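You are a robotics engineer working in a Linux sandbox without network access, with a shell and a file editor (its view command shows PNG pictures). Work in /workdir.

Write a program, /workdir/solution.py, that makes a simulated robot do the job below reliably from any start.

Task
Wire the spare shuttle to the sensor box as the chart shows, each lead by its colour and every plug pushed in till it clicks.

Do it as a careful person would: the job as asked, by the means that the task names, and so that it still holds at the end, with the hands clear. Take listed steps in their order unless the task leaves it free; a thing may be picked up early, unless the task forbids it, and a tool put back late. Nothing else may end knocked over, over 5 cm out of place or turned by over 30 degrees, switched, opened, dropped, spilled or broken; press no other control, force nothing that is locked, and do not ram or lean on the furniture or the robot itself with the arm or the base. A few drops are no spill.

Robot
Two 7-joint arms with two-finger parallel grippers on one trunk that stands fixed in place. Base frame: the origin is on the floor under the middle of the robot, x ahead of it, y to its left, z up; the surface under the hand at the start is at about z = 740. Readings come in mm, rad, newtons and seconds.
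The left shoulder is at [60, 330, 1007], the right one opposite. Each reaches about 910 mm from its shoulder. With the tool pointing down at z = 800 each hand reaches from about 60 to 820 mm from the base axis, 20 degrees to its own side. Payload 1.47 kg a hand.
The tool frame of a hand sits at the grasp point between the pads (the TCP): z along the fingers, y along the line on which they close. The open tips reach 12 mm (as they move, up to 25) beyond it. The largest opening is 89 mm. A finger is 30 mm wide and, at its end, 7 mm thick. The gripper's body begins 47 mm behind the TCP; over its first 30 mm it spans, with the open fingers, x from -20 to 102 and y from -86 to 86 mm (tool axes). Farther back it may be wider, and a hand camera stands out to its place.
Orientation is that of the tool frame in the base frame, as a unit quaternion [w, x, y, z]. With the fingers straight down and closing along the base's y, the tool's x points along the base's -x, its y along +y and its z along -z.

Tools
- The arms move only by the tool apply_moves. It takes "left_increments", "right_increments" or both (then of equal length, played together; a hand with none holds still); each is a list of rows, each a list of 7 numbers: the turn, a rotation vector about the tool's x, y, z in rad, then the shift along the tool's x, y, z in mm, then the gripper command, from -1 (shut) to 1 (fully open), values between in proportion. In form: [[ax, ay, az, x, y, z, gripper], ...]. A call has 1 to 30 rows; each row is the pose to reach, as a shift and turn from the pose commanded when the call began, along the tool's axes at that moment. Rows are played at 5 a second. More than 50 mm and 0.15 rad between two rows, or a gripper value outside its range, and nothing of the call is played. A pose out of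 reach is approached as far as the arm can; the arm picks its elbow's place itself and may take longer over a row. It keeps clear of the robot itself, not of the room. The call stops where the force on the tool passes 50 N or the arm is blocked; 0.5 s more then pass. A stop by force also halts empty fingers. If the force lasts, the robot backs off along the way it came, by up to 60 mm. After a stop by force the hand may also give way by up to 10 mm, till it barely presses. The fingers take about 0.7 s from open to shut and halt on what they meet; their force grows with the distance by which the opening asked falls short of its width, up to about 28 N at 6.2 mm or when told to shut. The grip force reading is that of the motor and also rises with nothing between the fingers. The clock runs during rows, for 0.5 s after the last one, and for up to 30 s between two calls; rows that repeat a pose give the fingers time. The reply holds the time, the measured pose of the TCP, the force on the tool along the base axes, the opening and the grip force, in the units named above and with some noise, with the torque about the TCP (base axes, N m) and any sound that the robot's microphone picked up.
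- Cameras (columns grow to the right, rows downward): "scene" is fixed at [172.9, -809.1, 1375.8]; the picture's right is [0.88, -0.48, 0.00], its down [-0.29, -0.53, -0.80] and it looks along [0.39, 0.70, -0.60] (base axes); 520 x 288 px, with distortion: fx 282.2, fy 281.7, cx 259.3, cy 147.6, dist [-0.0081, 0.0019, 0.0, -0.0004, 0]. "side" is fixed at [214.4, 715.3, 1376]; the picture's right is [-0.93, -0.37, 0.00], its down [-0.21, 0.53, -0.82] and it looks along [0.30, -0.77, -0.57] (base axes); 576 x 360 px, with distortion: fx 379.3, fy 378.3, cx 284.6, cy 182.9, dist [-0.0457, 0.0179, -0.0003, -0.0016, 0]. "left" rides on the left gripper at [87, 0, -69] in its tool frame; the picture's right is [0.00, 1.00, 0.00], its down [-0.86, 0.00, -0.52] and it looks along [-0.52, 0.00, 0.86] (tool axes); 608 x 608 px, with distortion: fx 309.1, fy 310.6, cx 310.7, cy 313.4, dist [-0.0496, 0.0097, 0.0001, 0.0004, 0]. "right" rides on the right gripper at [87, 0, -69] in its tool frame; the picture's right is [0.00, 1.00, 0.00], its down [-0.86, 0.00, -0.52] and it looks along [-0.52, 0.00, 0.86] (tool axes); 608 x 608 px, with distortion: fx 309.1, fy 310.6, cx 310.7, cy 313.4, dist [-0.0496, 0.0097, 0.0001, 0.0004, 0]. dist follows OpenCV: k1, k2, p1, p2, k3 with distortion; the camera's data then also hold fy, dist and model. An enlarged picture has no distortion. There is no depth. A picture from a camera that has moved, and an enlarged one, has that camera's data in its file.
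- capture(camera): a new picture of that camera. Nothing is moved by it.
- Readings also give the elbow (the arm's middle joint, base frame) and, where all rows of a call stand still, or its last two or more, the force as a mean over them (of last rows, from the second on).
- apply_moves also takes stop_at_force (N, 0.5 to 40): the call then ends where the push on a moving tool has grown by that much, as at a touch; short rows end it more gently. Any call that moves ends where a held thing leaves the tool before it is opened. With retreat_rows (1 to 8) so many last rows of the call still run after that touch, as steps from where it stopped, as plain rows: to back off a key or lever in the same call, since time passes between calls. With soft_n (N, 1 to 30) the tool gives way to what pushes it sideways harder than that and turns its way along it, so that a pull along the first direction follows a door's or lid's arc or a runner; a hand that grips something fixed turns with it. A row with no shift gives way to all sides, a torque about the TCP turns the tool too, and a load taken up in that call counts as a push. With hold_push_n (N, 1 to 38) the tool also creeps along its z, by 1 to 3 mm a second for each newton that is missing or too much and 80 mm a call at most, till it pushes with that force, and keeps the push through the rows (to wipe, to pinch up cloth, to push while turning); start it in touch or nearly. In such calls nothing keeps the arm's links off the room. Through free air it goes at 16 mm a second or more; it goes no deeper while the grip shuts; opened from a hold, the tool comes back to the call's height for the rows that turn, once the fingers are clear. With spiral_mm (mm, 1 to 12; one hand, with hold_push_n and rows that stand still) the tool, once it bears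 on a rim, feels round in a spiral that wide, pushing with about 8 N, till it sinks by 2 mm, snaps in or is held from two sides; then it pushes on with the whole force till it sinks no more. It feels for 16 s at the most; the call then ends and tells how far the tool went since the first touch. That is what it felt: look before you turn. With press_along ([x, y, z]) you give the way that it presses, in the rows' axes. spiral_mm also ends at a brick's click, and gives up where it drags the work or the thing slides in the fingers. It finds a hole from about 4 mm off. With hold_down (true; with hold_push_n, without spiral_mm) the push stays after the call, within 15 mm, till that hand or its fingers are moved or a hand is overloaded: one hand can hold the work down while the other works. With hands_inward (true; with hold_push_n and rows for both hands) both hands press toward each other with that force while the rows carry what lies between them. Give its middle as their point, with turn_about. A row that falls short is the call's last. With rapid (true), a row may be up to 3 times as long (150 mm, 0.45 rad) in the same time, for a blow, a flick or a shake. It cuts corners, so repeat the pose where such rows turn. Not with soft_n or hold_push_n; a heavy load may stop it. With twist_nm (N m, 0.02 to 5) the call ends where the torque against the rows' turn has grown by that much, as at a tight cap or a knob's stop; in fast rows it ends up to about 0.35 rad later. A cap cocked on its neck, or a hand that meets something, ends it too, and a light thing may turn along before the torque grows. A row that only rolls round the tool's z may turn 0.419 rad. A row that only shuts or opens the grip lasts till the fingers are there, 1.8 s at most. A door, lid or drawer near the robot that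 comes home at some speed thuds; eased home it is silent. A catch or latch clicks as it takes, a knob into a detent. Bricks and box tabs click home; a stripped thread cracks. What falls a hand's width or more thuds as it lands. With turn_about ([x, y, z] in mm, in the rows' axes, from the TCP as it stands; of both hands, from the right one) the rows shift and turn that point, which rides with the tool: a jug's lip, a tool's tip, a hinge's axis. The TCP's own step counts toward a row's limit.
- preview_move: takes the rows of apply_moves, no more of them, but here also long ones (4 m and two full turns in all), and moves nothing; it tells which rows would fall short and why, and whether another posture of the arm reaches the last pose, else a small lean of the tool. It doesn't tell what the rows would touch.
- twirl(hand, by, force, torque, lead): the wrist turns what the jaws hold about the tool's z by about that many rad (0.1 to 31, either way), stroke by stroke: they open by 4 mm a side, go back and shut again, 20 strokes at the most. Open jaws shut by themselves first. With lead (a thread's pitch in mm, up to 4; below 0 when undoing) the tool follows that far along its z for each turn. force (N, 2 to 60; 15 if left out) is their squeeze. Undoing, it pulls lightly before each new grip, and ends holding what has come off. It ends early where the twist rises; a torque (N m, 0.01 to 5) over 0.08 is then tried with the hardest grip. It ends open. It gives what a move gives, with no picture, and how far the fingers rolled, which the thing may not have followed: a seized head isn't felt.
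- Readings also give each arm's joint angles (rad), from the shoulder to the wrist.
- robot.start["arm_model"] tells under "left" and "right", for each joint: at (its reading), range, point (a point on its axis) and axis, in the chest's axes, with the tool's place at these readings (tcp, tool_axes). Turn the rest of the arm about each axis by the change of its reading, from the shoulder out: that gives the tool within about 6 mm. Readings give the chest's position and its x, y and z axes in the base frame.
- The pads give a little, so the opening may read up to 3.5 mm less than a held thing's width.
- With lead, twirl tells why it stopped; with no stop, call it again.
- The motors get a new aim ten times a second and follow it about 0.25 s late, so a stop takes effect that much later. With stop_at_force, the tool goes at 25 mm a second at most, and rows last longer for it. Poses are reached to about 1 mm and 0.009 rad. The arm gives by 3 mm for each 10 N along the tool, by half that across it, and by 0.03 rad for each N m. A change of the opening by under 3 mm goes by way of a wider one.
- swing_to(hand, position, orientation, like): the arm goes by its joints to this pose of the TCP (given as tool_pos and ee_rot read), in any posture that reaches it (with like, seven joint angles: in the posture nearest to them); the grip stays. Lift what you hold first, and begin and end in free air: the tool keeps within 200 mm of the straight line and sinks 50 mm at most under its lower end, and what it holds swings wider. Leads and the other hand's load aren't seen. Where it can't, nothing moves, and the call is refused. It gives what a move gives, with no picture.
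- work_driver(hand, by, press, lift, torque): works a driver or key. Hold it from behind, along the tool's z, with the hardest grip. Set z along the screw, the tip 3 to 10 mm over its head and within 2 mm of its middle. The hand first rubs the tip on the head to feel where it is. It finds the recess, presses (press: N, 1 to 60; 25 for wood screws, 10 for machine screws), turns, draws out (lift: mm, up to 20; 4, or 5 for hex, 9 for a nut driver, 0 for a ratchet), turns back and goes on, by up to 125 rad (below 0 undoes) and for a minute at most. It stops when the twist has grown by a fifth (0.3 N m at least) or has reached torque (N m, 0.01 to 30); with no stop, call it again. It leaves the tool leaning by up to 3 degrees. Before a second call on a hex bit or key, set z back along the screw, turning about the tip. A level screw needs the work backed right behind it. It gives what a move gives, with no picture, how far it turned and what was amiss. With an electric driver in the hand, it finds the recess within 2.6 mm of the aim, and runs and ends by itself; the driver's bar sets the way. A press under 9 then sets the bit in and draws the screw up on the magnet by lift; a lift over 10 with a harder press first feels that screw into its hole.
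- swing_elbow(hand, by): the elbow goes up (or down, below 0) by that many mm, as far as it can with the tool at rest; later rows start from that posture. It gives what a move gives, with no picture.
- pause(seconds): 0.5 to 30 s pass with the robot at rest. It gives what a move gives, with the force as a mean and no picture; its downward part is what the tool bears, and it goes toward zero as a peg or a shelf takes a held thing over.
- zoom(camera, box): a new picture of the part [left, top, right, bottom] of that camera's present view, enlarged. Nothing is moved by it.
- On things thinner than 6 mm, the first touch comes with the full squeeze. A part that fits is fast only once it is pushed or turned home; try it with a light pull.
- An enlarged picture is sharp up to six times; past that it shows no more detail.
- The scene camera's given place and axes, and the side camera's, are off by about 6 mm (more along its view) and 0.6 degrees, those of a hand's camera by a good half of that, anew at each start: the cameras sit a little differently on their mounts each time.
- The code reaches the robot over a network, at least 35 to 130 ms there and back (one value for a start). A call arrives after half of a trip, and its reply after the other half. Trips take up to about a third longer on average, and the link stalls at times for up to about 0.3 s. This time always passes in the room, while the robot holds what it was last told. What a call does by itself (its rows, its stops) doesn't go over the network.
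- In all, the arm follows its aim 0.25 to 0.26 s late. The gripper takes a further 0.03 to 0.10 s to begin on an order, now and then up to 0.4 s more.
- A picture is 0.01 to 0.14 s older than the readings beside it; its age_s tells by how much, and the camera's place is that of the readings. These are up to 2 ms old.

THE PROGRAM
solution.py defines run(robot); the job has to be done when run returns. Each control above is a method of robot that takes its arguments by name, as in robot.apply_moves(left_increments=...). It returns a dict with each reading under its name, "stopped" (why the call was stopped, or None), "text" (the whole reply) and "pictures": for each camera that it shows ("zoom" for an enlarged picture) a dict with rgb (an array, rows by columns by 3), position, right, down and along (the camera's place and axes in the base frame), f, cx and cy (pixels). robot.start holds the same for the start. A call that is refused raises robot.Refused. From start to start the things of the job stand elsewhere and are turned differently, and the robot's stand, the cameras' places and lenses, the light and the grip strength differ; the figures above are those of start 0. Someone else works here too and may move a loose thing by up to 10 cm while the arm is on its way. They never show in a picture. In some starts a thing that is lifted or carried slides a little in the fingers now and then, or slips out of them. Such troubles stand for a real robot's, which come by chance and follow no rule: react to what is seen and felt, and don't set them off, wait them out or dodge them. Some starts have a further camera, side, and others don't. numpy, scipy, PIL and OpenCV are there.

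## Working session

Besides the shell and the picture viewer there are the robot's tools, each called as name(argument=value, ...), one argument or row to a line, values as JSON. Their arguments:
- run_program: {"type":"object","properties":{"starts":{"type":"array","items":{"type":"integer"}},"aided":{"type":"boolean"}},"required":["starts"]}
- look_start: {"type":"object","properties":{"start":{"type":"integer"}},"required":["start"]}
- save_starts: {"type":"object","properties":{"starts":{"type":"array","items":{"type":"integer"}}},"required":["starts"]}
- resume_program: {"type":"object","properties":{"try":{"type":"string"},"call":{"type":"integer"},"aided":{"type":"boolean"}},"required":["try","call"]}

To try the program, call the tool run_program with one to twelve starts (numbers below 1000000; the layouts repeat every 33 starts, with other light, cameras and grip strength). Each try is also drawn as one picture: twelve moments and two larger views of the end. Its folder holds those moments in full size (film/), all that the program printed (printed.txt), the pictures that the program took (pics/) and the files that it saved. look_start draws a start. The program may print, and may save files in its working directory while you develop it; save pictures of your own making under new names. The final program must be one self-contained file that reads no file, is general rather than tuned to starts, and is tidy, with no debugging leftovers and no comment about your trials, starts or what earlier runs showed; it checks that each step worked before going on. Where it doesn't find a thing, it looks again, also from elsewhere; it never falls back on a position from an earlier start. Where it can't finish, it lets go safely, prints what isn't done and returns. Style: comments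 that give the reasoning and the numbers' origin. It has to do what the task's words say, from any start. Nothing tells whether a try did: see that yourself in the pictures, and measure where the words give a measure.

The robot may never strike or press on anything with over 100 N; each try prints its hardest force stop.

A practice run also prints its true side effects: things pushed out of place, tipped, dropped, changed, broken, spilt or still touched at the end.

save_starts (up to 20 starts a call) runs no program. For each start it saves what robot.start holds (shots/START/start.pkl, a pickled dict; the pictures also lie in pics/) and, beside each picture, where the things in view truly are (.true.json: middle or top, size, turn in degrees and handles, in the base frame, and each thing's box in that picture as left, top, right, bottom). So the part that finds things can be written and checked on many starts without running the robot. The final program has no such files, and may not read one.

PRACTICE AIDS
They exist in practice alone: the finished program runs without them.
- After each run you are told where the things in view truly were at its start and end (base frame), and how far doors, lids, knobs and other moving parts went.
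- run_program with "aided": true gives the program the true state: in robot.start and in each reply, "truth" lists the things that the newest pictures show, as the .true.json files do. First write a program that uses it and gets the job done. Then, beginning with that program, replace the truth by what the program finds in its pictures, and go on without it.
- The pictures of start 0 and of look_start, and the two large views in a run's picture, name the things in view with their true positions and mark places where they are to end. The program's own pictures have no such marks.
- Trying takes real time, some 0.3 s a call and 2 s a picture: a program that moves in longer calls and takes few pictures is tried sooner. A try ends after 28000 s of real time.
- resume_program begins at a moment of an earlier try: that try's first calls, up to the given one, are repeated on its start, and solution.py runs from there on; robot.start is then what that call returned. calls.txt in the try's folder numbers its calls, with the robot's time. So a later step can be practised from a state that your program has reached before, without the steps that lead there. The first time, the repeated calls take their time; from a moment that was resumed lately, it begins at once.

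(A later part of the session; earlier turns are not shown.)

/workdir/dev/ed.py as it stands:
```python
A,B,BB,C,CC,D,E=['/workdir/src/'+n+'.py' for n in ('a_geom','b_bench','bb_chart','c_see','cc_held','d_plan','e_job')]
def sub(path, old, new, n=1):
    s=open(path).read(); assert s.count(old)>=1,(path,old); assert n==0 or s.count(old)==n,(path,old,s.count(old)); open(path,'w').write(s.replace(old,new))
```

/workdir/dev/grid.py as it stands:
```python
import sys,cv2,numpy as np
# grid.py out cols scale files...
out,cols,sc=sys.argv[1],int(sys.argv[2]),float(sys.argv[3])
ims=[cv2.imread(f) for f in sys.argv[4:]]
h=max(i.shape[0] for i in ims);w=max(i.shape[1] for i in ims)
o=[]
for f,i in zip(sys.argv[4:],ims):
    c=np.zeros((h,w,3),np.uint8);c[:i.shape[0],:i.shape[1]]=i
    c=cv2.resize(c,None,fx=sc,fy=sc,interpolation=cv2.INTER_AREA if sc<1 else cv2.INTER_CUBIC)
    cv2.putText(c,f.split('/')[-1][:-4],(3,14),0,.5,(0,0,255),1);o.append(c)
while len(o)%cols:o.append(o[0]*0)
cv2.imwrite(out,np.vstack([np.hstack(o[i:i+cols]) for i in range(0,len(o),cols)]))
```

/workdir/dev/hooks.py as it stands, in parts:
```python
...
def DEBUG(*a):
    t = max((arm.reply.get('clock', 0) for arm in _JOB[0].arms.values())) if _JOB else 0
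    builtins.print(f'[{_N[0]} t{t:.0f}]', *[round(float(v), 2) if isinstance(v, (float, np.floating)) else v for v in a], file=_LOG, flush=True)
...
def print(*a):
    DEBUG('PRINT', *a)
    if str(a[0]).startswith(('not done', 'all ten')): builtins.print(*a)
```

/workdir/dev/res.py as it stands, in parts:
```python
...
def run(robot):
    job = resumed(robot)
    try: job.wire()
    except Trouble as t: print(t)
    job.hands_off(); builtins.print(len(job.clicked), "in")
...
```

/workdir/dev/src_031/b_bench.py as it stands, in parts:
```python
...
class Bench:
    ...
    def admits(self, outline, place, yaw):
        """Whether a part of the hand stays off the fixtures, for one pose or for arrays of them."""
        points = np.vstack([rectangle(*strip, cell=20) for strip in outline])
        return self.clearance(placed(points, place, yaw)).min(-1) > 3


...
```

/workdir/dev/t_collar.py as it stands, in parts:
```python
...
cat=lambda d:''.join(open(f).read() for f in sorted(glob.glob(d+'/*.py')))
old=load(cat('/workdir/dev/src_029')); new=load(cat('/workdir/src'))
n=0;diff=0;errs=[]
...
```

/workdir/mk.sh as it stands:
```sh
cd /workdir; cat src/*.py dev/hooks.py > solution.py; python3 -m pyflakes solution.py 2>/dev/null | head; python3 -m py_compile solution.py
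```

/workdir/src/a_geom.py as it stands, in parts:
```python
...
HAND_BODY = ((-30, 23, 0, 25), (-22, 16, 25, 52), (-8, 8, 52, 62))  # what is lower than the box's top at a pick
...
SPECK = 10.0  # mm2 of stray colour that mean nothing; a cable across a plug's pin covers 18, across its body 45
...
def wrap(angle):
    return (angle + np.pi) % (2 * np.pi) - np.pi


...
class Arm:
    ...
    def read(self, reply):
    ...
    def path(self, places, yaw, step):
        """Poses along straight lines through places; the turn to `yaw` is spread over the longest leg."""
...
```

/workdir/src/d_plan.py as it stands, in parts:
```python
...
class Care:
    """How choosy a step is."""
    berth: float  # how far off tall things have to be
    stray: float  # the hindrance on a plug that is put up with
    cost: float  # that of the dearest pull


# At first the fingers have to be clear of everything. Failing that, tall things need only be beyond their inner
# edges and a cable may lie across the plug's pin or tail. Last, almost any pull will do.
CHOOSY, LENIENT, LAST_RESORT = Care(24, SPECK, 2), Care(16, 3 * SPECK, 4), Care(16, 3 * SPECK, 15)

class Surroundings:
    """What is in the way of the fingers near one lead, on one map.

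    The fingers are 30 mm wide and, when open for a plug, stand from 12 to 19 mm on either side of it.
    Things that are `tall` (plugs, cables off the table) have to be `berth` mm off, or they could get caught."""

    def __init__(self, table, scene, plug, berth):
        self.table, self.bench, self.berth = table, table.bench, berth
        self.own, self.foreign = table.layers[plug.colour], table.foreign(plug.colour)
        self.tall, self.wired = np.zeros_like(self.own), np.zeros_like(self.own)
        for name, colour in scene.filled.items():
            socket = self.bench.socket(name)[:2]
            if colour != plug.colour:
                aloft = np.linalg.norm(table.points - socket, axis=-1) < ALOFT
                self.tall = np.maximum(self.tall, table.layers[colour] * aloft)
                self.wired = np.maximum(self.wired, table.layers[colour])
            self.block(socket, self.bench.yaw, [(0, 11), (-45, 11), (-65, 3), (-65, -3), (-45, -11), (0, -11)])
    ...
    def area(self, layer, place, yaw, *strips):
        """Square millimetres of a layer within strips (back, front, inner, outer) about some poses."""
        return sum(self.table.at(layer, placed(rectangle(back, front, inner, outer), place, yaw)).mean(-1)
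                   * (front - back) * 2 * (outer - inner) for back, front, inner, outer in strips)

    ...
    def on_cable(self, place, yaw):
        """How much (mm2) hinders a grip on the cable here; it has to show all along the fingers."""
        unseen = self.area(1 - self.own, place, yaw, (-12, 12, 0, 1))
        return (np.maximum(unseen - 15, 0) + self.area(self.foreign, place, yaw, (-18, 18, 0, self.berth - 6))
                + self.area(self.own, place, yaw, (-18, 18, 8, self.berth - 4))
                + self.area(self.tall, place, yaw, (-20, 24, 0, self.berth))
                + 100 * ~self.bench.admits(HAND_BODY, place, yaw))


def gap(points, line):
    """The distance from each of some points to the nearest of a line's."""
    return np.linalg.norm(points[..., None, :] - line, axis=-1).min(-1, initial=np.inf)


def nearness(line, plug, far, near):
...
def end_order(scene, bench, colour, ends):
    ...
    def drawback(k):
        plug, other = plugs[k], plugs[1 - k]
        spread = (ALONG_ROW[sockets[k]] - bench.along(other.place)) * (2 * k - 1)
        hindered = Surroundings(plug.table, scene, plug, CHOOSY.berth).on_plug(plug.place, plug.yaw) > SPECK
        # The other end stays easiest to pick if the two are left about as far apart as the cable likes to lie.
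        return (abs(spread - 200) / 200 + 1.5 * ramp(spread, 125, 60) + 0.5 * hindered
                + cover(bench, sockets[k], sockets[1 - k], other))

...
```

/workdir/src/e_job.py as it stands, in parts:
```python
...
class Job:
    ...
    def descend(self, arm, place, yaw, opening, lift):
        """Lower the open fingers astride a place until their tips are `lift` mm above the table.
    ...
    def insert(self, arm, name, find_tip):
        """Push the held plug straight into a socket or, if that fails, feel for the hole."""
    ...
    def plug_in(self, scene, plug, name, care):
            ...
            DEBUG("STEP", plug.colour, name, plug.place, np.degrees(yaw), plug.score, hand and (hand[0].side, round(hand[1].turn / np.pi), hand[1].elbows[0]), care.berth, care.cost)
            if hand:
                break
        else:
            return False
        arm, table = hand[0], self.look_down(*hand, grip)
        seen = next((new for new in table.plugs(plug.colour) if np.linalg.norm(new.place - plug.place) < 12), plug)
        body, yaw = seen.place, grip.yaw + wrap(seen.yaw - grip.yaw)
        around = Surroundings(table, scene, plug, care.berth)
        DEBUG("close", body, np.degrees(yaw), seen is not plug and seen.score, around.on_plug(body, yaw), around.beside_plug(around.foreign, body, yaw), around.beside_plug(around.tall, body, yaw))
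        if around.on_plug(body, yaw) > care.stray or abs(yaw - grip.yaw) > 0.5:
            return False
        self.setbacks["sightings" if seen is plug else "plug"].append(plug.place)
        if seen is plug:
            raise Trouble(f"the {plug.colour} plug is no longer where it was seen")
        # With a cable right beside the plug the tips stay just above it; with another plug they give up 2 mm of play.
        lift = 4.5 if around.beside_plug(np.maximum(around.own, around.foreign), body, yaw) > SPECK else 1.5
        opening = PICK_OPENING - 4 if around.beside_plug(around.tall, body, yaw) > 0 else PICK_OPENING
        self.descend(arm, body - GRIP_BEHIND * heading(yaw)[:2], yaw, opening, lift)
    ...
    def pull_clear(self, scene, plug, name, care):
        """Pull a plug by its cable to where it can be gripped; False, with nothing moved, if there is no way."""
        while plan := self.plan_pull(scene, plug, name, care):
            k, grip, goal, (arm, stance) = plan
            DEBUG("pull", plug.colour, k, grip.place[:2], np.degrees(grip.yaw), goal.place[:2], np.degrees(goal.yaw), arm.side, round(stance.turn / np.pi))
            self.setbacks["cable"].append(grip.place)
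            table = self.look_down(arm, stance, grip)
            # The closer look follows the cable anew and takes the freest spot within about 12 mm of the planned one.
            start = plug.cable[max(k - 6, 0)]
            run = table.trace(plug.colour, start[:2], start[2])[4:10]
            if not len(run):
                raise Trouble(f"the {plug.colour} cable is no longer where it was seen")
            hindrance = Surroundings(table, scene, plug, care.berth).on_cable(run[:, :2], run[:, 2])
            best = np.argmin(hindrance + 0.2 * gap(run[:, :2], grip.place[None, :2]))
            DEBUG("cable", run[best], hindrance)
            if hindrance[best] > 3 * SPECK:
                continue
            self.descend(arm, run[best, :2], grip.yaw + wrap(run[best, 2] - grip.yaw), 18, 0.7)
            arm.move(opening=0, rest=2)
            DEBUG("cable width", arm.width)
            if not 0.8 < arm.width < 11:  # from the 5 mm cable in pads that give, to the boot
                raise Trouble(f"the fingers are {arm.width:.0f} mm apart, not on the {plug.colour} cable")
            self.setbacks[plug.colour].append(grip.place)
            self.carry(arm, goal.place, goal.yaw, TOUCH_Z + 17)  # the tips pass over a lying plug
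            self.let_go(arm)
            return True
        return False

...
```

resume_program(
  try="032_start19",
  call=386,
)

```text
start 19: the program ran to its end; ended at 1554 s after 588 calls; force stops 0; side effects: none; picture: runs/035_start19/film.png
truly, at the start (base frame, mm): yellow lead middle [425.0, 35.0, 744.0]; yellow plug middle [570.0, 81.0, 747.0], turned -97.0 degrees; yellow plug middle [554.0, -47.0, 747.0], turned -97.0 degrees; blue lead middle [378.0, 165.0, 743.0]; blue plug middle [452.0, 297.0, 747.0], turned -57.0 degrees; blue plug middle [528.0, 194.0, 747.0], turned -58.0 degrees; orange lead middle [443.0, -116.0, 743.0]; orange plug middle [594.0, -99.0, 747.0], turned -108.0 degrees; orange plug middle [554.0, -220.0, 747.0], turned -108.0 degrees; black lead middle [439.0, 184.0, 744.0]; black plug middle [576.0, 251.0, 747.0], turned -89.0 degrees; black plug middle [578.0, 124.0, 747.0], turned -86.0 degrees; green lead middle [338.0, -291.0, 742.0]; green plug middle [483.0, -244.0, 747.0], turned -96.0 degrees; green plug middle [469.0, -370.0, 747.0], turned -96.0 degrees
truly, at the end (base frame, mm): yellow lead middle [496.0, -40.0, 757.0]; yellow plug middle [619.0, 100.0, 779.0], turned -89.0 degrees; yellow plug middle [620.0, -175.0, 780.0], turned -90.0 degrees; blue lead middle [495.0, 180.0, 758.0]; blue plug middle [619.0, 320.0, 780.0], turned -90.0 degrees; blue plug middle [619.0, 60.0, 780.0], turned -90.0 degrees; orange lead middle [500.0, -135.0, 758.0]; orange plug middle [619.0, 20.0, 780.0], turned -90.0 degrees; orange plug middle [620.0, -255.0, 780.0], turned -90.0 degrees; black lead middle [464.0, 117.0, 753.0]; black plug middle [619.0, 220.0, 780.0], turned -90.0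 degrees; black plug middle [497.0, -26.0, 747.0], turned -53.0 degrees; green lead middle [501.0, -177.0, 761.0]; green plug middle [620.0, -60.0, 780.0], turned -90.0 degrees; green plug middle [620.0, -335.0, 780.0], turned -90.0 degrees; wiring chart middle [835.0, -13.0, 899.0], turned -83.0 degrees
9 in
```

```bash
cd /workdir; grep -v "harms\|STEP\|plans None\|TROUBLE" runs/035_start19/log.txt | sed "s/SCENE \[[^]]*\]/SCENE/" | cut -c1-150 | head -120; python3 dev/grid.py /tmp/g.png 3 0.7 runs/035_start19/map*.jpg
```

```text
[395 t646] SCENE [('bla', 0.83)] 1
[399 t651] close [600.5  -9.9] -38.0 0.95 304.62 19.75 91.1
[402 t653] close [600.4  -9.9] -38.33 0.96 168.32 19.92 90.96
[405 t656] close [600.5  -9.9] -38.0 0.96 168.72 20.01 91.1
[405 t656] plans 58 10.91
[405 t656] pull black 58 [416.2 140.4] -73.52 [443.5 252. ] -57.65 left 2
[410 t668] cable [416.8 140.9  -1.2] [16.5  3.9  0.   0.   0.   0. ]
[414 t675] descend 4.7 [ 1.  -0.2] True
[416 t678] cable width 0.0
[416 t678] PRINT the fingers are 0 mm apart, not on the black cable; looking again
[430 t703] SCENE [('bla', 0.81)] 1
[434 t708] close [602.6  -8.3] -34.0 0.96 356.22 40.31 116.66
[437 t710] close [602.6  -8.3] -34.5 0.96 189.36 40.48 116.33
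[440 t713] close [602.6  -8.3] -34.5 0.96 189.52 40.46 116.33
[440 t713] plans 50 8.75
[440 t713] pull black 50 [431.  107.8] -51.0 [418.4 169.3] -42.49 left 0
[444 t722] cable [426.9 114.9  -1. ] [40.5 24.4 11.3  2.2  0.1  0. ]
[448 t728] descend 4.5 [0.6 0.1] True
[450 t731] cable width 0.0
[450 t731] PRINT the fingers are 0 mm apart, not on the black cable; looking again
[462 t750] SCENE [('bla', 0.81)] 1
[466 t755] close [602.2 -10.9] -37.5 0.97 277.91 5.12 76.43
[469 t757] close [602.2 -10.9] -37.5 0.96 152.9 5.2 76.43
[472 t759] close [602.2 -10.9] -37.5 0.97 152.89 5.27 76.43
[472 t759] plans 55 10.54
[472 t759] pull black 55 [421.  123.1] -61.15 [440.4 232.9] -55.21 left 2
[477 t772] cable [422.1 123.8  -1.1] [0.2 0.  0.  0.  0.  0. ]
[481 t779] descend 4.5 [ 1.4 -0.5] True
[483 t781] cable width 0.6
[483 t781] PRINT the fingers are 1 mm apart, not on the black cable; looking again
[497 t807] SCENE [('bla', 0.84)] 1
[501 t812] close [602.   -9.8] -35.5 0.97 158.38 14.07 81.66
[504 t814] close [602.2  -9.7] -35.0 0.97 160.83 15.39 84.22
[504 t814] plans 46 11.98
[504 t814] pull black 46 [443.   97.9] -35.44 [403.4 123.1] -32.42 left 0
[508 t822] cable [434.6 106.2  -0.9] [124.1 113.7 101.6  84.9  67.   49.4]
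[508 t822] plans 63 12.14
[508 t822] pull black 63 [414.1 156.8] -88.23 [453.9 262.8] -60.12 left 2
[513 t832] cable [414.7 157.   -1.5] [0. 0. 0. 0. 0. 0.]
[517 t839] descend 4.5 [1.1 0. ] True
[519 t841] cable width 0.1
[519 t841] PRINT the fingers are 0 mm apart, not on the black cable; looking again
[533 t866] SCENE [('bla', 0.84)] 1
[537 t871] close [602.9  -9.7] -35.0 0.96 168.11 14.67 94.84
[540 t873] close [602.7  -9.8] -36.0 0.96 166.34 13.76 91.94
[540 t873] plans 24 8.35
[540 t873] pull black 24 [525.7  41.4] -39.33 [455.5 -33.4] 9.26 right 0
[543 t876] cable [529.3  60.5  -0.3] [433.3 449.8 458.5 495.7 495.6]
[543 t876] plans 45 11.77
[543 t876] pull black 45 [455.4  86.5] -27.33 [405.  117.4] -31.61 left 0
[547 t883] PRINT the black cable is no longer where it was seen; looking again
[556 t893] SCENE [('bla', 0.84)] 1
[560 t898] close [602.7  -9.6] -34.5 0.96 165.86 15.69 92.49
[563 t900] close [602.7  -9.6] -34.5 0.96 166.3 15.7 92.49
[563 t900] PRINT no loose plug can be got at; looking again
[572 t910] SCENE [('bla', 0.85)] 1
[576 t916] close [602.8 -10. ] -35.0 0.96 162.02 14.11 88.22
[579 t919] close [602.8 -10. ] -35.0 0.96 162.11 14.49 88.22
[579 t919] plans 24 8.35
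[579 t919] pull black 24 [525.7  41.5] -39.33 [455.9 -33.7] 9.38 right 0
[582 t923] cable [529.4  60.3  -0.3] [431.6 448.  451.4 488.  513.5 527.2]
[582 t923] plans 51 10.01
[582 t923] pull black 51 [436.4  99.9] -49.83 [413.4 168.2] -41.94 left 0
[586 t931] cable [428.8 110.1  -1. ] [87.5 69.6 50.  32.4 19.4  7.8]
[590 t938] descend 4.4 [ 0.  -0.3] True
[592 t940] cable width 0.3
[592 t940] PRINT the fingers are 0 mm apart, not on the black cable; looking again
[604 t959] SCENE [('bla', 0.83)] 1
[608 t964] close [601.5 -11.2] -36.5 0.99 142.04 2.3 61.22
[611 t967] close [601.5 -11.2] -36.5 0.99 141.99 2.24 61.22
[611 t967] plans 52 9.26
[611 t967] pull black 52 [425.9 112. ] -54.93 [414.5 175.6] -43.77 left 0
[615 t975] cable [424.6 116.3  -1. ] [20.8  9.6  2.3  0.   0.   0. ]
[619 t982] descend 4.5 [0.4 0.3] True
[621 t984] cable width 0.0
[621 t984] PRINT the fingers are 0 mm apart, not on the black cable; looking again
[633 t1003] SCENE [('bla', 0.84)] 1
[637 t1008] close [599.1 -11.9] -38.5 0.98 142.71 0.42 61.71
[640 t1011] close [599.3 -11.9] -38.0 0.97 142.26 0.32 61.62
[640 t1011] plans 13 7.33
[640 t1011] pull black 13 [559.7  44. ] -42.15 [419.6 -12.9] 0.75 right 0
[643 t1016] PRINT the black cable is no longer where it was seen; looking again
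[652 t1026] SCENE [] 1
[656 t1031] close [599.9 -11.8] -37.5 0.97 141.4 0.97 61.51
[659 t1034] close [599.6 -11.8] -38.0 0.96 141.09 0.71 61.62
[659 t1034] plans 55 10.52
[659 t1034] pull black 55 [419.8 126.2] -62.6 [510.9 378.1] -76.2 left 2
[664 t1046] cable [421.  127.   -1.1] [0.2 0.  0.  0.  0.  0. ]
[668 t1053] descend 4.4 [ 0.1 -0.5] True
[670 t1056] cable width 0.0
[670 t1056] PRINT the fingers are 0 mm apart, not on the black cable; looking again
[684 t1081] SCENE [] 1
[688 t1086] close [598.3 -12.3] -38.5 0.98 132.2 0.0 48.05
[691 t1089] close [598.5 -12.3] -38.33 0.98 131.91 0.0 48.02
[691 t1089] plans 59 11.01
[691 t1089] pull black 59 [414.3 141. ] -80.18 [442.9 254.1] -58.42 left 2
[696 t1101] cable [414.8 141.3  -1.4] [0. 0. 0. 0. 0. 0.]
[700 t1108] descend 3.7 [ 0.2 -0.4] True
[702 t1110] cable width 0.8
[702 t1110] PRINT the fingers are 1 mm apart, not on the black cable; looking again
[716 t1136] SCENE [('bla', 0.84)] 1
[720 t1141] close [598.2 -11.3] -37.5 0.98 140.46 1.19 61.39
[723 t1143] close [598.2 -11.3] -37.0 0.97 140.31 1.0 61.18
[723 t1143] PRINT no loose plug can be got at; looking again
[732 t1153] SCENE [('bla', 0.84)] 1
[736 t1159] close [598.3 -10.9] -36.75 0.98 149.02 1.65 72.75
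[739 t1162] close [598.1 -11. ] -36.88 0.97 146.72 1.36 69.86
[739 t1162] plans 13 7.36
[739 t1162] pull black 13 [557.4  43.7] -41.5 [418.  -14.8] 1.43 left 0
[743 t1171] PRINT the black cable is no longer where it was seen; looking again
[752 t1181] SCENE [('bla', 0.83)] 1
[756 t1186] close [598.  -10.9] -36.5 0.99 151.07 1.18 75.73
[759 t1189] close [598.  -10.9] -36.5 0.98 151.55 1.22 75.73
[759 t1189] plans 52 9.19
[759 t1189] pull black 52 [424.2 117.1] -58.05 [415.2 180.3] -45.08 left 2
[764 t1202] cable [423.  121.3  -1. ] [28.  13.   4.4  0.4  0.   0. ]
[768 t1209] descend 4.6 [0.7 0. ] True
[770 t1212] cable width 0.2
[770 t1212] PRINT the fingers are 0 mm apart, not on the black cable; looking again
[784 t1237] SCENE [('bla', 0.83)] 1
```

View /tmp/g.png

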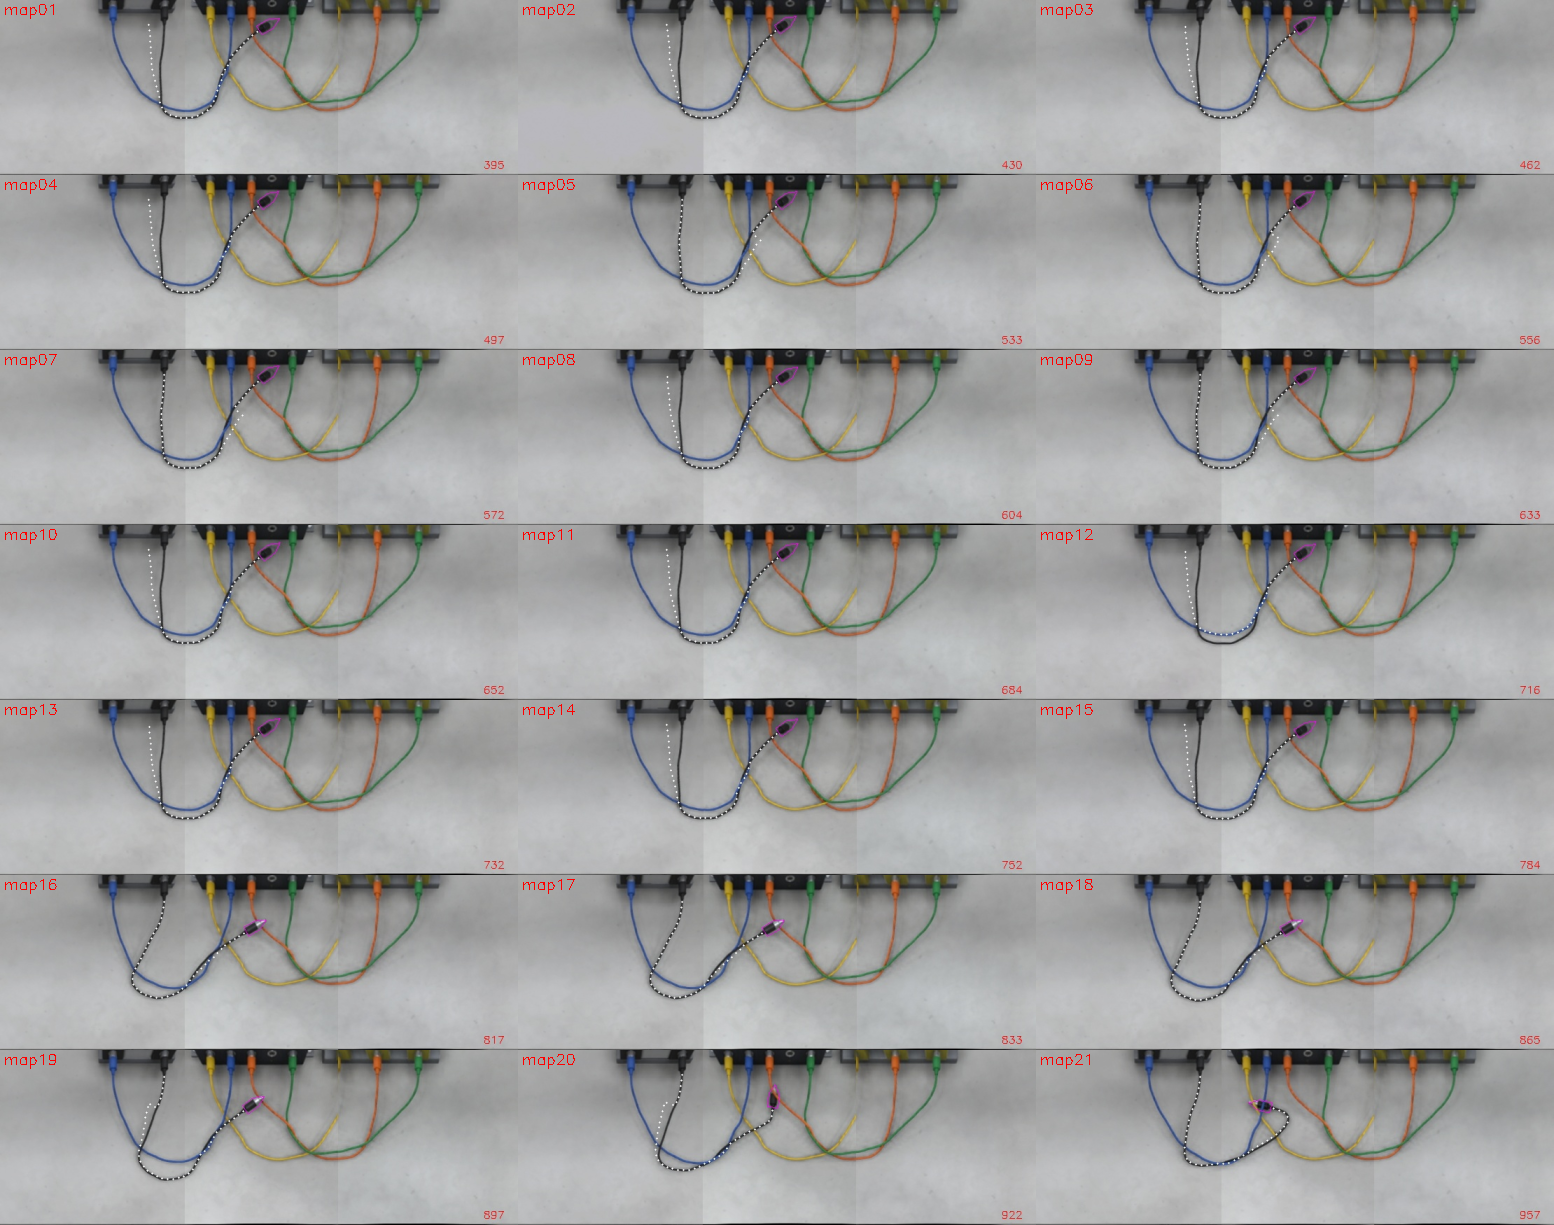

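```bash
cd /workdir && grep -v "harms\|STEP\|plans None\|TROUBLE" runs/035_start19/log.txt | sed "s/SCENE \[[^]]*\]/SCENE/" | cut -c1-150 | tail -n +121
```

```text
[788 t1243] close [594.4 -11.2] -38.67 0.99 137.07 0.0 58.92
[791 t1245] close [594.4 -11.2] -38.67 0.98 137.03 0.0 58.92
[791 t1245] plans 56 10.67
[791 t1245] pull black 56 [415.6 133.1] -68.3 [399.4 211.1] -47.59 left 2
[796 t1258] cable [416.8 133.9  -1.2] [0. 0. 0. 0. 0. 0.]
[800 t1265] descend 4.1 [ 0.7 -0.7] True
[802 t1268] cable width 1.1
[803 t1272] carry [-0.3 -0.2 -0.2] 1.1 False 
[817 t1298] SCENE [] 1
[821 t1304] close [551.4  20.3] -59.14 False 150.88 0.0 33.23
[821 t1304] plans 4 2.05
[821 t1304] pull black 4 [532.8  51.1] -58.24 [456.5 -37.2] 31.19 right 0
[824 t1306] PRINT the black cable is no longer where it was seen; looking again
[833 t1316] SCENE [] 1
[837 t1322] close [540.8  14.5] -61.53 0.67 49.52 0.03 0.03
[840 t1324] close [540.9  14.4] -61.55 0.68 51.43 0.06 0.06
[840 t1324] plans 55 9.87
[840 t1324] pull black 55 [405.  204.9] -77.13 [499.  376.2] -81.66 left 2
[845 t1337] cable [405.3 205.   -1.3] [3.8 0.  0.  0.  0.  0. ]
[849 t1344] descend 4.2 [0.8 0. ] True
[851 t1346] cable width 0.0
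[851 t1346] PRINT the fingers are 0 mm apart, not on the black cable; looking again
[865 t1372] SCENE [] 1
[869 t1377] close [541.   14.3] -61.5 0.69 51.82 0.18 0.18
[872 t1379] close [540.9  14.4] -61.38 0.68 50.78 0.07 0.07
[872 t1379] plans 50 8.11
[872 t1379] pull black 50 [404.4 179.7] -67.84 [420.7 333.7] -67.4 left 2
[877 t1392] cable [404.4 179.8  -1.2] [0. 0. 0. 0. 0. 0.]
[881 t1399] descend 3.6 [0.2 0. ] True
[883 t1401] cable width 0.3
[883 t1401] PRINT the fingers are 0 mm apart, not on the black cable; looking again
[897 t1427] SCENE [('bla', 0.84)] 1
[901 t1432] close [538.4  17.8] -56.78 0.65 21.69 0.0 0.0
[905 t1439] descend 0.3 [1.2 0.9] True
[908 t1442] held 14.3 0.3 0.17 [] -1
[908 t1442] NOTE put aside [482.8  -6.4 771. ] 25.33
[909 t1450] carry [ 0.3  0.7 -0.1] 14.3 False 
[910 t1452] PRINT the black plug sits badly in the fingers; looking again
[922 t1470] SCENE [('bla', 0.71)] 1
[926 t1475] close [556.7  13.8] -4.67 0.63 471.29 65.04 67.28
[926 t1475] plans 4 1.07
[926 t1475] pull black 4 [521.1  18.5] -24.97 [453.6 -27.9] 21.84 right 0
[929 t1478] cable [521.1  18.4  -0.4] [0.5 0.1 1.  0.8 0.1 0. ]
[933 t1486] descend 0.3 [0.2 0.2] True
[935 t1488] cable width 3.3
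[936 t1493] carry [-0.  -0.3 -0.5] 3.3 False 
[957 t1521] SCENE [] 1
[961 t1527] close [545.   70.7] 76.5 False 400.12 127.32 127.32
[961 t1527] plans 4 1.04
[961 t1527] pull black 4 [535.4  36.1] 65.7 [460.3 -48.1] 54.5 left 0
[964 t1529] cable [536.1  35.9   1.2] [ 0.7  7.1 13.1 20.1 26.8 22.7]
[968 t1536] descend 0.4 [-0.1  0.1] True
[970 t1539] cable width 3.7
[971 t1545] carry [ 0.1  0.4 -0.9] 3.7 False 
[974 t1554] PRINT nothing more could be done
```

```bash
cd /workdir && cat > /tmp/e3.py <<'EOF'
import sys; sys.path.insert(0,'/workdir/dev')
from ed import *
sub(D, '''                + self.area(self.tall, place, yaw, (-20, 24, 0, self.berth))
                + 100 * ~self.bench.admits(HAND_BODY, place, yaw))
''', '''                + self.area(self.tall, place, yaw, (-20, 24, 0, self.berth))
                + 100 * ~self.bench.admits(HAND_BODY, place, yaw))

    def opening_for_cable(self, place, yaw):
        """The opening at which the 7 mm thick finger tips best find bare table on either side of a cable."""
        things = np.max([self.own, self.foreign, self.tall], axis=0)
        return min((18, 12, 26, 34), key=lambda opening: max(
            self.area(things, place, yaw, (-15, 15, opening / 2, opening / 2 + 7)), SPECK))
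''')
sub(E, '''            hindrance = Surroundings(table, scene, plug, care.berth).on_cable(run[:, :2], run[:, 2])
''', '''            around = Surroundings(table, scene, plug, care.berth)
            hindrance = around.on_cable(run[:, :2], run[:, 2])
''')
sub(E, '''            self.descend(arm, run[best, :2], grip.yaw + wrap(run[best, 2] - grip.yaw), 18, 0.7)
''', '''            place, yaw = run[best, :2], grip.yaw + wrap(run[best, 2] - grip.yaw)
            self.descend(arm, place, yaw, around.opening_for_cable(place, yaw), 0.7)
''')
sub(E, 'DEBUG("cable width", arm.width)', 'DEBUG("cable width", arm.width, around.opening_for_cable(place, yaw))')
EOF
python3 /tmp/e3.py && sh mk.sh && python3 dev/res.py 032_start19 386
```

```text
(no output)
```

resume_program(
  try="032_start19",
  call=386,
)

```text
start 19: the program ran to its end; ended at 1430 s after 536 calls; force stops 0; side effects: none; picture: runs/036_start19/film.png
truly, at the start (base frame, mm): yellow lead middle [425.0, 35.0, 744.0]; yellow plug middle [570.0, 81.0, 747.0], turned -97.0 degrees; yellow plug middle [554.0, -47.0, 747.0], turned -97.0 degrees; blue lead middle [378.0, 165.0, 743.0]; blue plug middle [452.0, 297.0, 747.0], turned -57.0 degrees; blue plug middle [528.0, 194.0, 747.0], turned -58.0 degrees; orange lead middle [443.0, -116.0, 743.0]; orange plug middle [594.0, -99.0, 747.0], turned -108.0 degrees; orange plug middle [554.0, -220.0, 747.0], turned -108.0 degrees; black lead middle [439.0, 184.0, 744.0]; black plug middle [576.0, 251.0, 747.0], turned -89.0 degrees; black plug middle [578.0, 124.0, 747.0], turned -86.0 degrees; green lead middle [338.0, -291.0, 742.0]; green plug middle [483.0, -244.0, 747.0], turned -96.0 degrees; green plug middle [469.0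, -370.0, 747.0], turned -96.0 degrees
truly, at the end (base frame, mm): yellow lead middle [496.0, -39.0, 757.0]; yellow plug middle [619.0, 100.0, 779.0], turned -89.0 degrees; yellow plug middle [620.0, -175.0, 780.0], turned -90.0 degrees; blue lead middle [493.0, 190.0, 759.0]; blue plug middle [619.0, 320.0, 780.0], turned -90.0 degrees; blue plug middle [619.0, 62.0, 780.0], turned -93.0 degrees; orange lead middle [499.0, -131.0, 758.0]; orange plug middle [619.0, 20.0, 780.0], turned -90.0 degrees; orange plug middle [620.0, -255.0, 780.0], turned -90.0 degrees; black lead middle [492.0, 150.0, 761.0]; black plug middle [619.0, 220.0, 780.0], turned -90.0 degrees; black plug middle [591.0, -9.0, 763.0], turned -152.0 degrees; green lead middle [503.0, -174.0, 761.0]; green plug middle [620.0, -60.0, 780.0], turned -90.0 degrees; green plug middle [620.0, -335.0, 780.0], turned -90.0 degrees; wiring chart middle [835.0, -13.0, 899.0], turned -83.0 degrees
9 in
```

```bash
cd /workdir; grep -v "harms\|STEP\|plans\|TROUBLE\|close\|SCENE" runs/036_start19/log.txt | cut -c1-130 | head -90
```

```text
[405 t656] pull black 57 [417.  136.1] -69.0 [442.3 246.7] -56.87 left 2
[410 t668] cable [417.7 136.7  -1.2] [23.   9.2  0.1  0.   0.1  0. ]
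[414 t675] descend 2.7 [ 0.9 -0.2] True
[416 t678] cable width 3.7 34
[417 t681] carry [-13.4 -71.7  12. ] 3.7 True 
[418 t683] PRINT the lead was held back or left the fingers on its way; looking again
[442 t718] PRINT no loose plug can be got at; looking again
[461 t738] pull black 53 [429.  129.6] -53.53 [420.1 197.3] -48.82 left 2
[466 t751] cable [423.2 140.4  -1. ] [143.1 139.7 135.3 126.8 117.2 103. ]
[466 t751] pull black 59 [417.4 150.5] -72.12 [550.4 299.7] -80.98 left 2
[469 t754] cable [417.  154.8  -1.3] [94.  78.5 65.8 57.1 58.2 67.2]
[469 t754] PRINT no loose plug can be got at; looking again
[487 t778] pull black 53 [429.2 129.4] -53.6 [420.1 197.3] -48.77 left 2
[492 t791] cable [423.5 140.3  -1. ] [146.2 142.3 137.3 127.8 117.6 104.1]
[492 t791] pull black 59 [417.4 150.2] -71.6 [550.1 299.8] -80.88 left 2
[495 t794] cable [418.  150.6  -1.2] [90.  75.5 62.7 63.7 66.6 70.2]
[495 t794] PRINT no loose plug can be got at; looking again
[513 t818] pull black 62 [418.2 151. ] -68.43 [552.3 296.7] -81.2 left 2
[518 t830] cable [416.7 154.7  -1.3] [95.1 78.  69.3 61.  61.5 69.2]
[518 t830] PRINT no loose plug can be got at; looking again
[536 t855] pull black 61 [419.6 147.4] -64.83 [550.5 292.6] -80.72 left 2
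[541 t867] cable [417.  155.   -1.3] [108.6  91.8  76.9  68.4  62.9  64.6]
[541 t867] pull black 65 [414.7 162.6] -80.43 [558.4 309.9] -82.62 left 2
[544 t870] cable [414.  174.7  -1.5] [65.2 66.9 69.3 73.1 69.9 63.2]
[544 t870] PRINT no loose plug can be got at; looking again
[562 t894] PRINT no loose plug can be got at; looking again
[578 t911] pull black 52 [431.7 126.1] -51.3 [422.3 193.1] -48.56 left 0
[582 t919] cable [425.5 136.8  -1. ] [146.1 145.1 141.4 138.4 128.8 115.4]
[582 t919] pull black 59 [417.6 150.2] -71.7 [550.8 299.3] -80.96 left 2
[587 t930] cable [416.8 154.3  -1.3] [92.6 77.3 65.1 60.  62.4 65.5]
[587 t930] PRINT no loose plug can be got at; looking again
[605 t954] pull black 53 [429.3 129.1] -53.49 [420.3 197.1] -48.87 left 2
[610 t967] cable [423.6 140.1  -1. ] [147.1 142.4 136.3 125.9 116.9 102.9]
[610 t967] pull black 59 [417.5 149.9] -71.79 [550.3 299.3] -80.95 left 2
[613 t970] cable [417.  154.2  -1.3] [92.5 77.6 64.9 57.9 60.6 64.4]
[613 t970] PRINT no loose plug can be got at; looking again
[631 t994] pull black 53 [429.2 129. ] -53.1 [420.1 196.8] -48.74 left 2
[636 t1007] cable [423.3 139.9  -1. ] [143.3 139.5 136.1 130.6 121.8 107.3]
[636 t1007] pull black 59 [417.4 149.9] -71.4 [550.  299.4] -80.85 left 2
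[639 t1010] cable [417.  154.2  -1.3] [99.6 82.9 70.  63.1 65.  67.7]
[639 t1010] PRINT no loose plug can be got at; looking again
[657 t1034] pull black 53 [428.9 129.4] -53.23 [420.2 197.1] -48.86 left 2
[662 t1046] cable [423.4 140.5  -1. ] [149.1 144.7 138.7 128.6 119.5 105.6]
[662 t1046] pull black 59 [417.3 150.3] -72.44 [550.5 299.4] -80.98 left 2
[665 t1049] cable [416.8 154.6  -1.3] [88.7 73.4 66.4 56.7 56.7 65.5]
[665 t1049] PRINT no loose plug can be got at; looking again
[683 t1073] pull black 53 [429.1 129.5] -53.23 [420.3 197.1] -48.81 left 2
[688 t1086] cable [423.3 140.4  -1. ] [146.1 142.6 138.3 127.9 117.8 103.7]
[688 t1086] pull black 59 [417.4 150.3] -72.44 [550.4 299.6] -80.94 left 2
[691 t1089] cable [417.  154.6  -1.3] [87.2 72.1 64.4 63.7 64.5 66.9]
[691 t1089] PRINT no loose plug can be got at; looking again
[709 t1113] pull black 54 [426.9 132.7] -55.3 [418.5 201.2] -49.04 left 2
[714 t1126] cable [421.4 143.7  -1.1] [142.7 138.1 128.7 119.7 106.5  94.4]
[714 t1126] pull black 59 [417.4 150.2] -72.1 [550.  299.8] -80.86 left 2
[717 t1128] cable [416.8 154.4  -1.3] [91.3 76.4 69.  64.5 67.  70.3]
[717 t1128] PRINT no loose plug can be got at; looking again
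[735 t1152] pull black 53 [429.1 129.1] -53.1 [420. 197.] -48.73 left 2
[740 t1165] cable [423.6 140.2  -1. ] [145.6 142.1 137.8 129.  120.5 107.7]
[740 t1165] pull black 59 [417.6 150. ] -72.0 [550.2 299.6] -80.89 left 2
[743 t1168] cable [417.2 154.4  -1.3] [94.6 78.2 71.2 63.1 63.9 73.1]
[743 t1168] PRINT no loose plug can be got at; looking again
[761 t1192] pull black 53 [429.1 129.8] -53.23 [420.3 197.5] -48.82 left 2
[766 t1205] cable [423.4 140.7  -1. ] [142.  141.7 136.7 130.7 119.5 106.5]
[766 t1205] pull black 58 [418.8 146.9] -68.23 [548.6 295.5] -80.48 left 2
[769 t1207] cable [416.9 155.   -1.3] [115.2  99.7  84.1  71.8  66.   68.8]
[769 t1207] pull black 62 [415.2 162.4] -82.63 [560.  298.2] -82.65 left 2
[772 t1210] cable [416.8 154.7  -1.3] [54.8 56.8 61.1 66.2 66.2 67.4]
[772 t1210] PRINT no loose plug can be got at; looking again
[790 t1233] pull black 59 [417.5 149.6] -71.5 [550.4 299. ] -80.89 left 2
[795 t1246] cable [417.3 154.1  -1.3] [92.  77.5 70.2 63.4 65.7 66.9]
[795 t1246] pull black 55 [425.  135.6] -56.8 [417.6 204.7] -49.45 left 2
[798 t1249] cable [419.9 146.7  -1.1] [137.2 128.8 118.6 108.2  92.9  77.9]
[798 t1249] PRINT no loose plug can be got at; looking again
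[816 t1273] pull black 24 [536.4  54.9] -44.73 [444.5   4.6] -4.53 right 0
[819 t1276] PRINT the black cable is no longer where it was seen; looking again
[835 t1293] pull black 54 [427.  132.2] -55.21 [418.8 200.6] -49.11 left 2
[840 t1306] cable [421.6 143.3  -1.1] [143.8 138.7 129.6 122.4 111.8  94.9]
[840 t1306] pull black 59 [417.3 149.7] -71.11 [550.2 299. ] -80.87 left 2
[843 t1309] cable [417.2 154.2  -1.3] [96.9 81.  68.  60.8 61.8 63.3]
[843 t1309] PRINT no loose plug can be got at; looking again
[861 t1333] pull black 52 [431.8 126.4] -51.3 [422.5 193.4] -48.61 left 0
[865 t1340] cable [425.7 137.2  -1. ] [148.3 145.  139.3 134.5 127.3 118.9]
[865 t1340] pull black 59 [417.6 150.4] -72.0 [550.8 299.5] -80.96 left 2
[870 t1351] cable [417.  154.6  -1.3] [91.  75.5 68.9 64.3 66.2 69.8]
[870 t1351] PRINT no loose plug can be got at; looking again
[888 t1375] pull black 54 [427.  132.7] -55.0 [418.9 201.1] -49.1 left 2
[893 t1388] cable [421.5 143.7  -1.1] [140.6 134.7 127.3 115.8 105.2  88.5]
[893 t1388] pull black 59 [417.5 150.3] -72.1 [550.5 299.5] -80.92 left 2
[896 t1391] cable [417.  154.6  -1.3] [95.7 78.8 70.2 64.  65.  73.1]
[896 t1391] PRINT no loose plug can be got at; looking again
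```

```bash
cd /workdir && rm -rf dev/src_036 && cp -r src dev/src_036 && cat > /tmp/e4.py <<'EOF'
import sys; sys.path.insert(0,'/workdir/dev')
from ed import *
sub(D, '''    cost: float  # that of the dearest pull
''', '''    cost: float  # that of the dearest pull
    neighbours: float = 1.0  # how much other cables on the table count against a grip on a cable
''')
sub(D, '''Last, almost any pull will do.
''', '''Last, almost any pull will do, even with a second
# cable in the fingers: a wired one springs back afterwards, and so the two get apart.
''')
sub(D, "Care(16, 3 * SPECK, 15)", "Care(16, 3 * SPECK, 15, 0.1)")
sub(D, '''    Things that are `tall` (plugs, cables off the table) have to be `berth` mm off, or they could get caught."""

    def __init__(self, table, scene, plug, berth):
        self.table, self.bench, self.berth = table, table.bench, berth
''', '''    Things that are `tall` (plugs, cables off the table) have to be a berth off, or they could get caught."""

    def __init__(self, table, scene, plug, care):
        self.table, self.bench, self.berth, self.neighbours = table, table.bench, care.berth, care.neighbours
''')
sub(D, '''        return (np.maximum(unseen - 15, 0) + self.area(self.foreign, place, yaw, (-18, 18, 0, self.berth - 6))
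''', '''        return (np.maximum(unseen - 15, 0)
                + self.area(self.foreign, place, yaw, (-18, 18, 0, self.berth - 6)) * self.neighbours
''')
sub(D, "CHOOSY.berth)", "CHOOSY)")
s=open(E).read(); print(s.count("plug, care.berth)"), s.count("CHOOSY.berth)"))
open(E,'w').write(s.replace("plug, care.berth)","plug, care)").replace("CHOOSY.berth)","CHOOSY)"))
EOF
python3 /tmp/e4.py && sh mk.sh && python3 dev/res.py 032_start19 386
```

```text
3 1
```

resume_program(
  try="032_start19",
  call=386,
)

```text
start 19: the program ran to its end; ended at 1381 s after 458 calls; force stops 0; side effects: none; picture: runs/037_start19/film.png
truly, at the start (base frame, mm): yellow lead middle [425.0, 35.0, 744.0]; yellow plug middle [570.0, 81.0, 747.0], turned -97.0 degrees; yellow plug middle [554.0, -47.0, 747.0], turned -97.0 degrees; blue lead middle [378.0, 165.0, 743.0]; blue plug middle [452.0, 297.0, 747.0], turned -57.0 degrees; blue plug middle [528.0, 194.0, 747.0], turned -58.0 degrees; orange lead middle [443.0, -116.0, 743.0]; orange plug middle [594.0, -99.0, 747.0], turned -108.0 degrees; orange plug middle [554.0, -220.0, 747.0], turned -108.0 degrees; black lead middle [439.0, 184.0, 744.0]; black plug middle [576.0, 251.0, 747.0], turned -89.0 degrees; black plug middle [578.0, 124.0, 747.0], turned -86.0 degrees; green lead middle [338.0, -291.0, 742.0]; green plug middle [483.0, -244.0, 747.0], turned -96.0 degrees; green plug middle [469.0, -370.0, 747.0], turned -96.0 degrees
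truly, at the end (base frame, mm): yellow lead middle [501.0, -20.0, 757.0]; yellow plug middle [619.0, 101.0, 779.0], turned -91.0 degrees; yellow plug middle [620.0, -175.0, 780.0], turned -90.0 degrees; blue lead middle [497.0, 181.0, 757.0]; blue plug middle [619.0, 320.0, 780.0], turned -90.0 degrees; blue plug middle [617.0, 61.0, 780.0], turned -92.0 degrees; orange lead middle [501.0, -135.0, 758.0]; orange plug middle [619.0, 20.0, 780.0], turned -90.0 degrees; orange plug middle [620.0, -255.0, 780.0], turned -90.0 degrees; black lead middle [496.0, 125.0, 761.0]; black plug middle [619.0, 220.0, 780.0], turned -90.0 degrees; black plug middle [619.0, -20.0, 780.0], turned -90.0 degrees; green lead middle [501.0, -177.0, 761.0]; green plug middle [620.0, -60.0, 780.0], turned -90.0 degrees; green plug middle [620.0, -335.0, 780.0], turned -90.0 degrees; wiring chart middle [835.0, -13.0, 899.0], turned -83.0 degrees
10 in
```

```bash
cd /workdir; grep -v "harms\|STEP\|plans\|TROUBLE\|close\|SCENE" runs/037_start19/log.txt | cut -c1-130 | head -90; python3 dev/grid.py /tmp/g.png 3 0.7 runs/037_start19/map*.jpg
```

```text
[405 t655] pull black 51 [429.7 115.9] -50.78 [419.6 178.5] -44.64 left 0
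[409 t664] cable [423.3 126.4  -1. ] [11.8 10.2  8.7  7.3  5.2  3.5]
[413 t671] descend 2.6 [-0.3 -0. ] True
[415 t678] cable width 4.8 34
[416 t680] carry [  4.5 -29.6  11.9] 4.8 True 
[417 t682] PRINT the lead was held back or left the fingers on its way; looking again
[439 t710] pull black 44 [454.2 101.6] -28.83 [381.1 157. ] -37.15 left 0
[443 t718] PRINT the black cable is no longer where it was seen; looking again
[462 t738] pull black 54 [420.4 128.4] -56.72 [510.3 384.3] -77.51 left 2
[467 t751] cable [415.3 139.6  -1.1] [5.9 4.7 3.8 2.9 1.7 0.5]
[471 t758] descend -0.4 [ 0.9 -0.3] True
[473 t765] cable width 6.5 34
[474 t768] carry [ -73.8 -199.    11.6] 6.5 True 
[475 t770] PRINT the lead was held back or left the fingers on its way; looking again
[496 t803] pull black 11 [557.   48.6] -51.0 [418.9 -16. ] 3.79 right 0
[499 t807] PRINT the black cable is no longer where it was seen; looking again
[515 t825] pull black 38 [468.5 107.8] -21.07 [372.9 277.4] -52.05 left 1
[520 t837] cable [463.9 106.6  -0.4] [91.5 72.4 53.9 51.2 51.3 51.3]
[520 t837] pull black 44 [447.1 118.2] -30.36 [409.9 313.1] -60.09 left 2
[523 t843] cable [437.4 124.3  -0.7] [51.6 51.5 51.1 49.2 41.4 31.7]
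[523 t843] pull black 55 [418.8 150.1] -65.47 [477.2 342.2] -71.6 left 2
[526 t847] cable [415.1 161.7  -1.3] [15.7 15.  14.  12.9 11.6 10.5]
[530 t854] descend -0.4 [-0.3  0.1] True
[532 t861] cable width 7.1 34
[533 t864] carry [ -46.1 -138.6   11.9] 7.1 True 
[534 t866] PRINT the lead was held back or left the fingers on its way; looking again
[555 t900] pull black 47 [435.4 130.5] -35.73 [460.1 357.2] -70.24 left 2
[560 t912] cable [430.3 137.   -0.8] [49.  39.8 29.8 21.1 15.3 15. ]
[564 t920] descend 0.4 [0.  0.2] True
[566 t922] cable width 3.9 26
[567 t925] carry [ -23.6 -191.7   11.7] 3.9 True 
[568 t927] PRINT the lead was held back or left the fingers on its way; looking again
[589 t961] pull black 9 [547.4  60.6] -53.6 [422.9 -48.8] 21.86 right 0
[592 t965] PRINT the black cable is no longer where it was seen; looking again
[608 t983] pull black 56 [408.7 169.2] -71.43 [467.8 365.8] -72.74 left 2
[613 t995] cable [408.6 169.2  -1.2] [2.1 1.3 0.5 0.  0.  0. ]
[617 t1002] descend 2.9 [0.8 0.2] True
[619 t1005] cable width 2.2 34
[620 t1007] carry [ -47.9 -169.9   12.6] 2.2 True 
[621 t1009] PRINT the lead was held back or left the fingers on its way; looking again
[642 t1042] PRINT no loose plug can be got at; looking again
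[655 t1057] pull black 7 [555.3  49.1] -53.95 [464.5 -15. ] 11.3 right 0
[658 t1061] PRINT the black cable is no longer where it was seen; looking again
[674 t1078] pull black 41 [460.7 122.2] -36.03 [381.4 140.6] -33.74 left 0
[678 t1087] cable [462.2 123.7  -0.6] [13.1 13.6 13.8 14.4 14.7 14.8]
[682 t1094] descend 0.3 [1.  0.5] True
[684 t1096] cable width 5.3 26
[685 t1098] carry [ 75.4 -15.8  12.2] 5.3 True 
[686 t1100] PRINT the lead was held back or left the fingers on its way; looking again
[705 t1127] pull black 10 [546.1  61. ] -52.93 [453.4 -41. ] 22.37 right 0
[708 t1132] PRINT the black cable is no longer where it was seen; looking again
[724 t1150] pull black 50 [420.7 153.7] -57.12 [465.8 362.7] -72.26 left 2
[729 t1163] cable [415.4 164.6  -1.2] [16.  15.4 14.9 13.9 13.3 12.2]
[733 t1170] descend 0.3 [0.9 0.2] True
[735 t1177] cable width 6.9 26
[736 t1180] carry [ -39.5 -163.6   11.7] 6.9 True 
[737 t1182] PRINT the lead was held back or left the fingers on its way; looking again
[758 t1216] pull black 51 [409.  167.7] -62.43 [460.4 344.7] -71.27 left 2
[763 t1229] cable [407.1 171.3  -1.2] [4.9 2.8 1.1 0.1 0.  0. ]
[767 t1236] descend 4.1 [1.  0.2] True
[769 t1238] cable width 0.0 12
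[769 t1238] PRINT the fingers are 0 mm apart, not on the black cable; looking again
[790 t1271] pull black 55 [400.  180.3] -77.13 [520.8 387.9] -82.58 left 2
[795 t1283] cable [400.1 180.4  -1.3] [0. 0. 0. 0. 0. 0.]
[799 t1290] descend 0.3 [0.1 0.3] True
[801 t1293] cable width 3.5 18
[802 t1304] carry [-0.4 -0.5  0.3] 3.5 False 
[824 t1341] descend 4.9 [-0.2  0.1] False
[826 t1343] held 15.0 -0.5 1.45 [] -1
[827 t1355] carry [-0.8  0.5 -0.5] 15.1 False 
[828 t1355] held 15.1 0.2 1.13 [] -1
[833 t1362] push False [11.3  0.3 -1. ] snap
```

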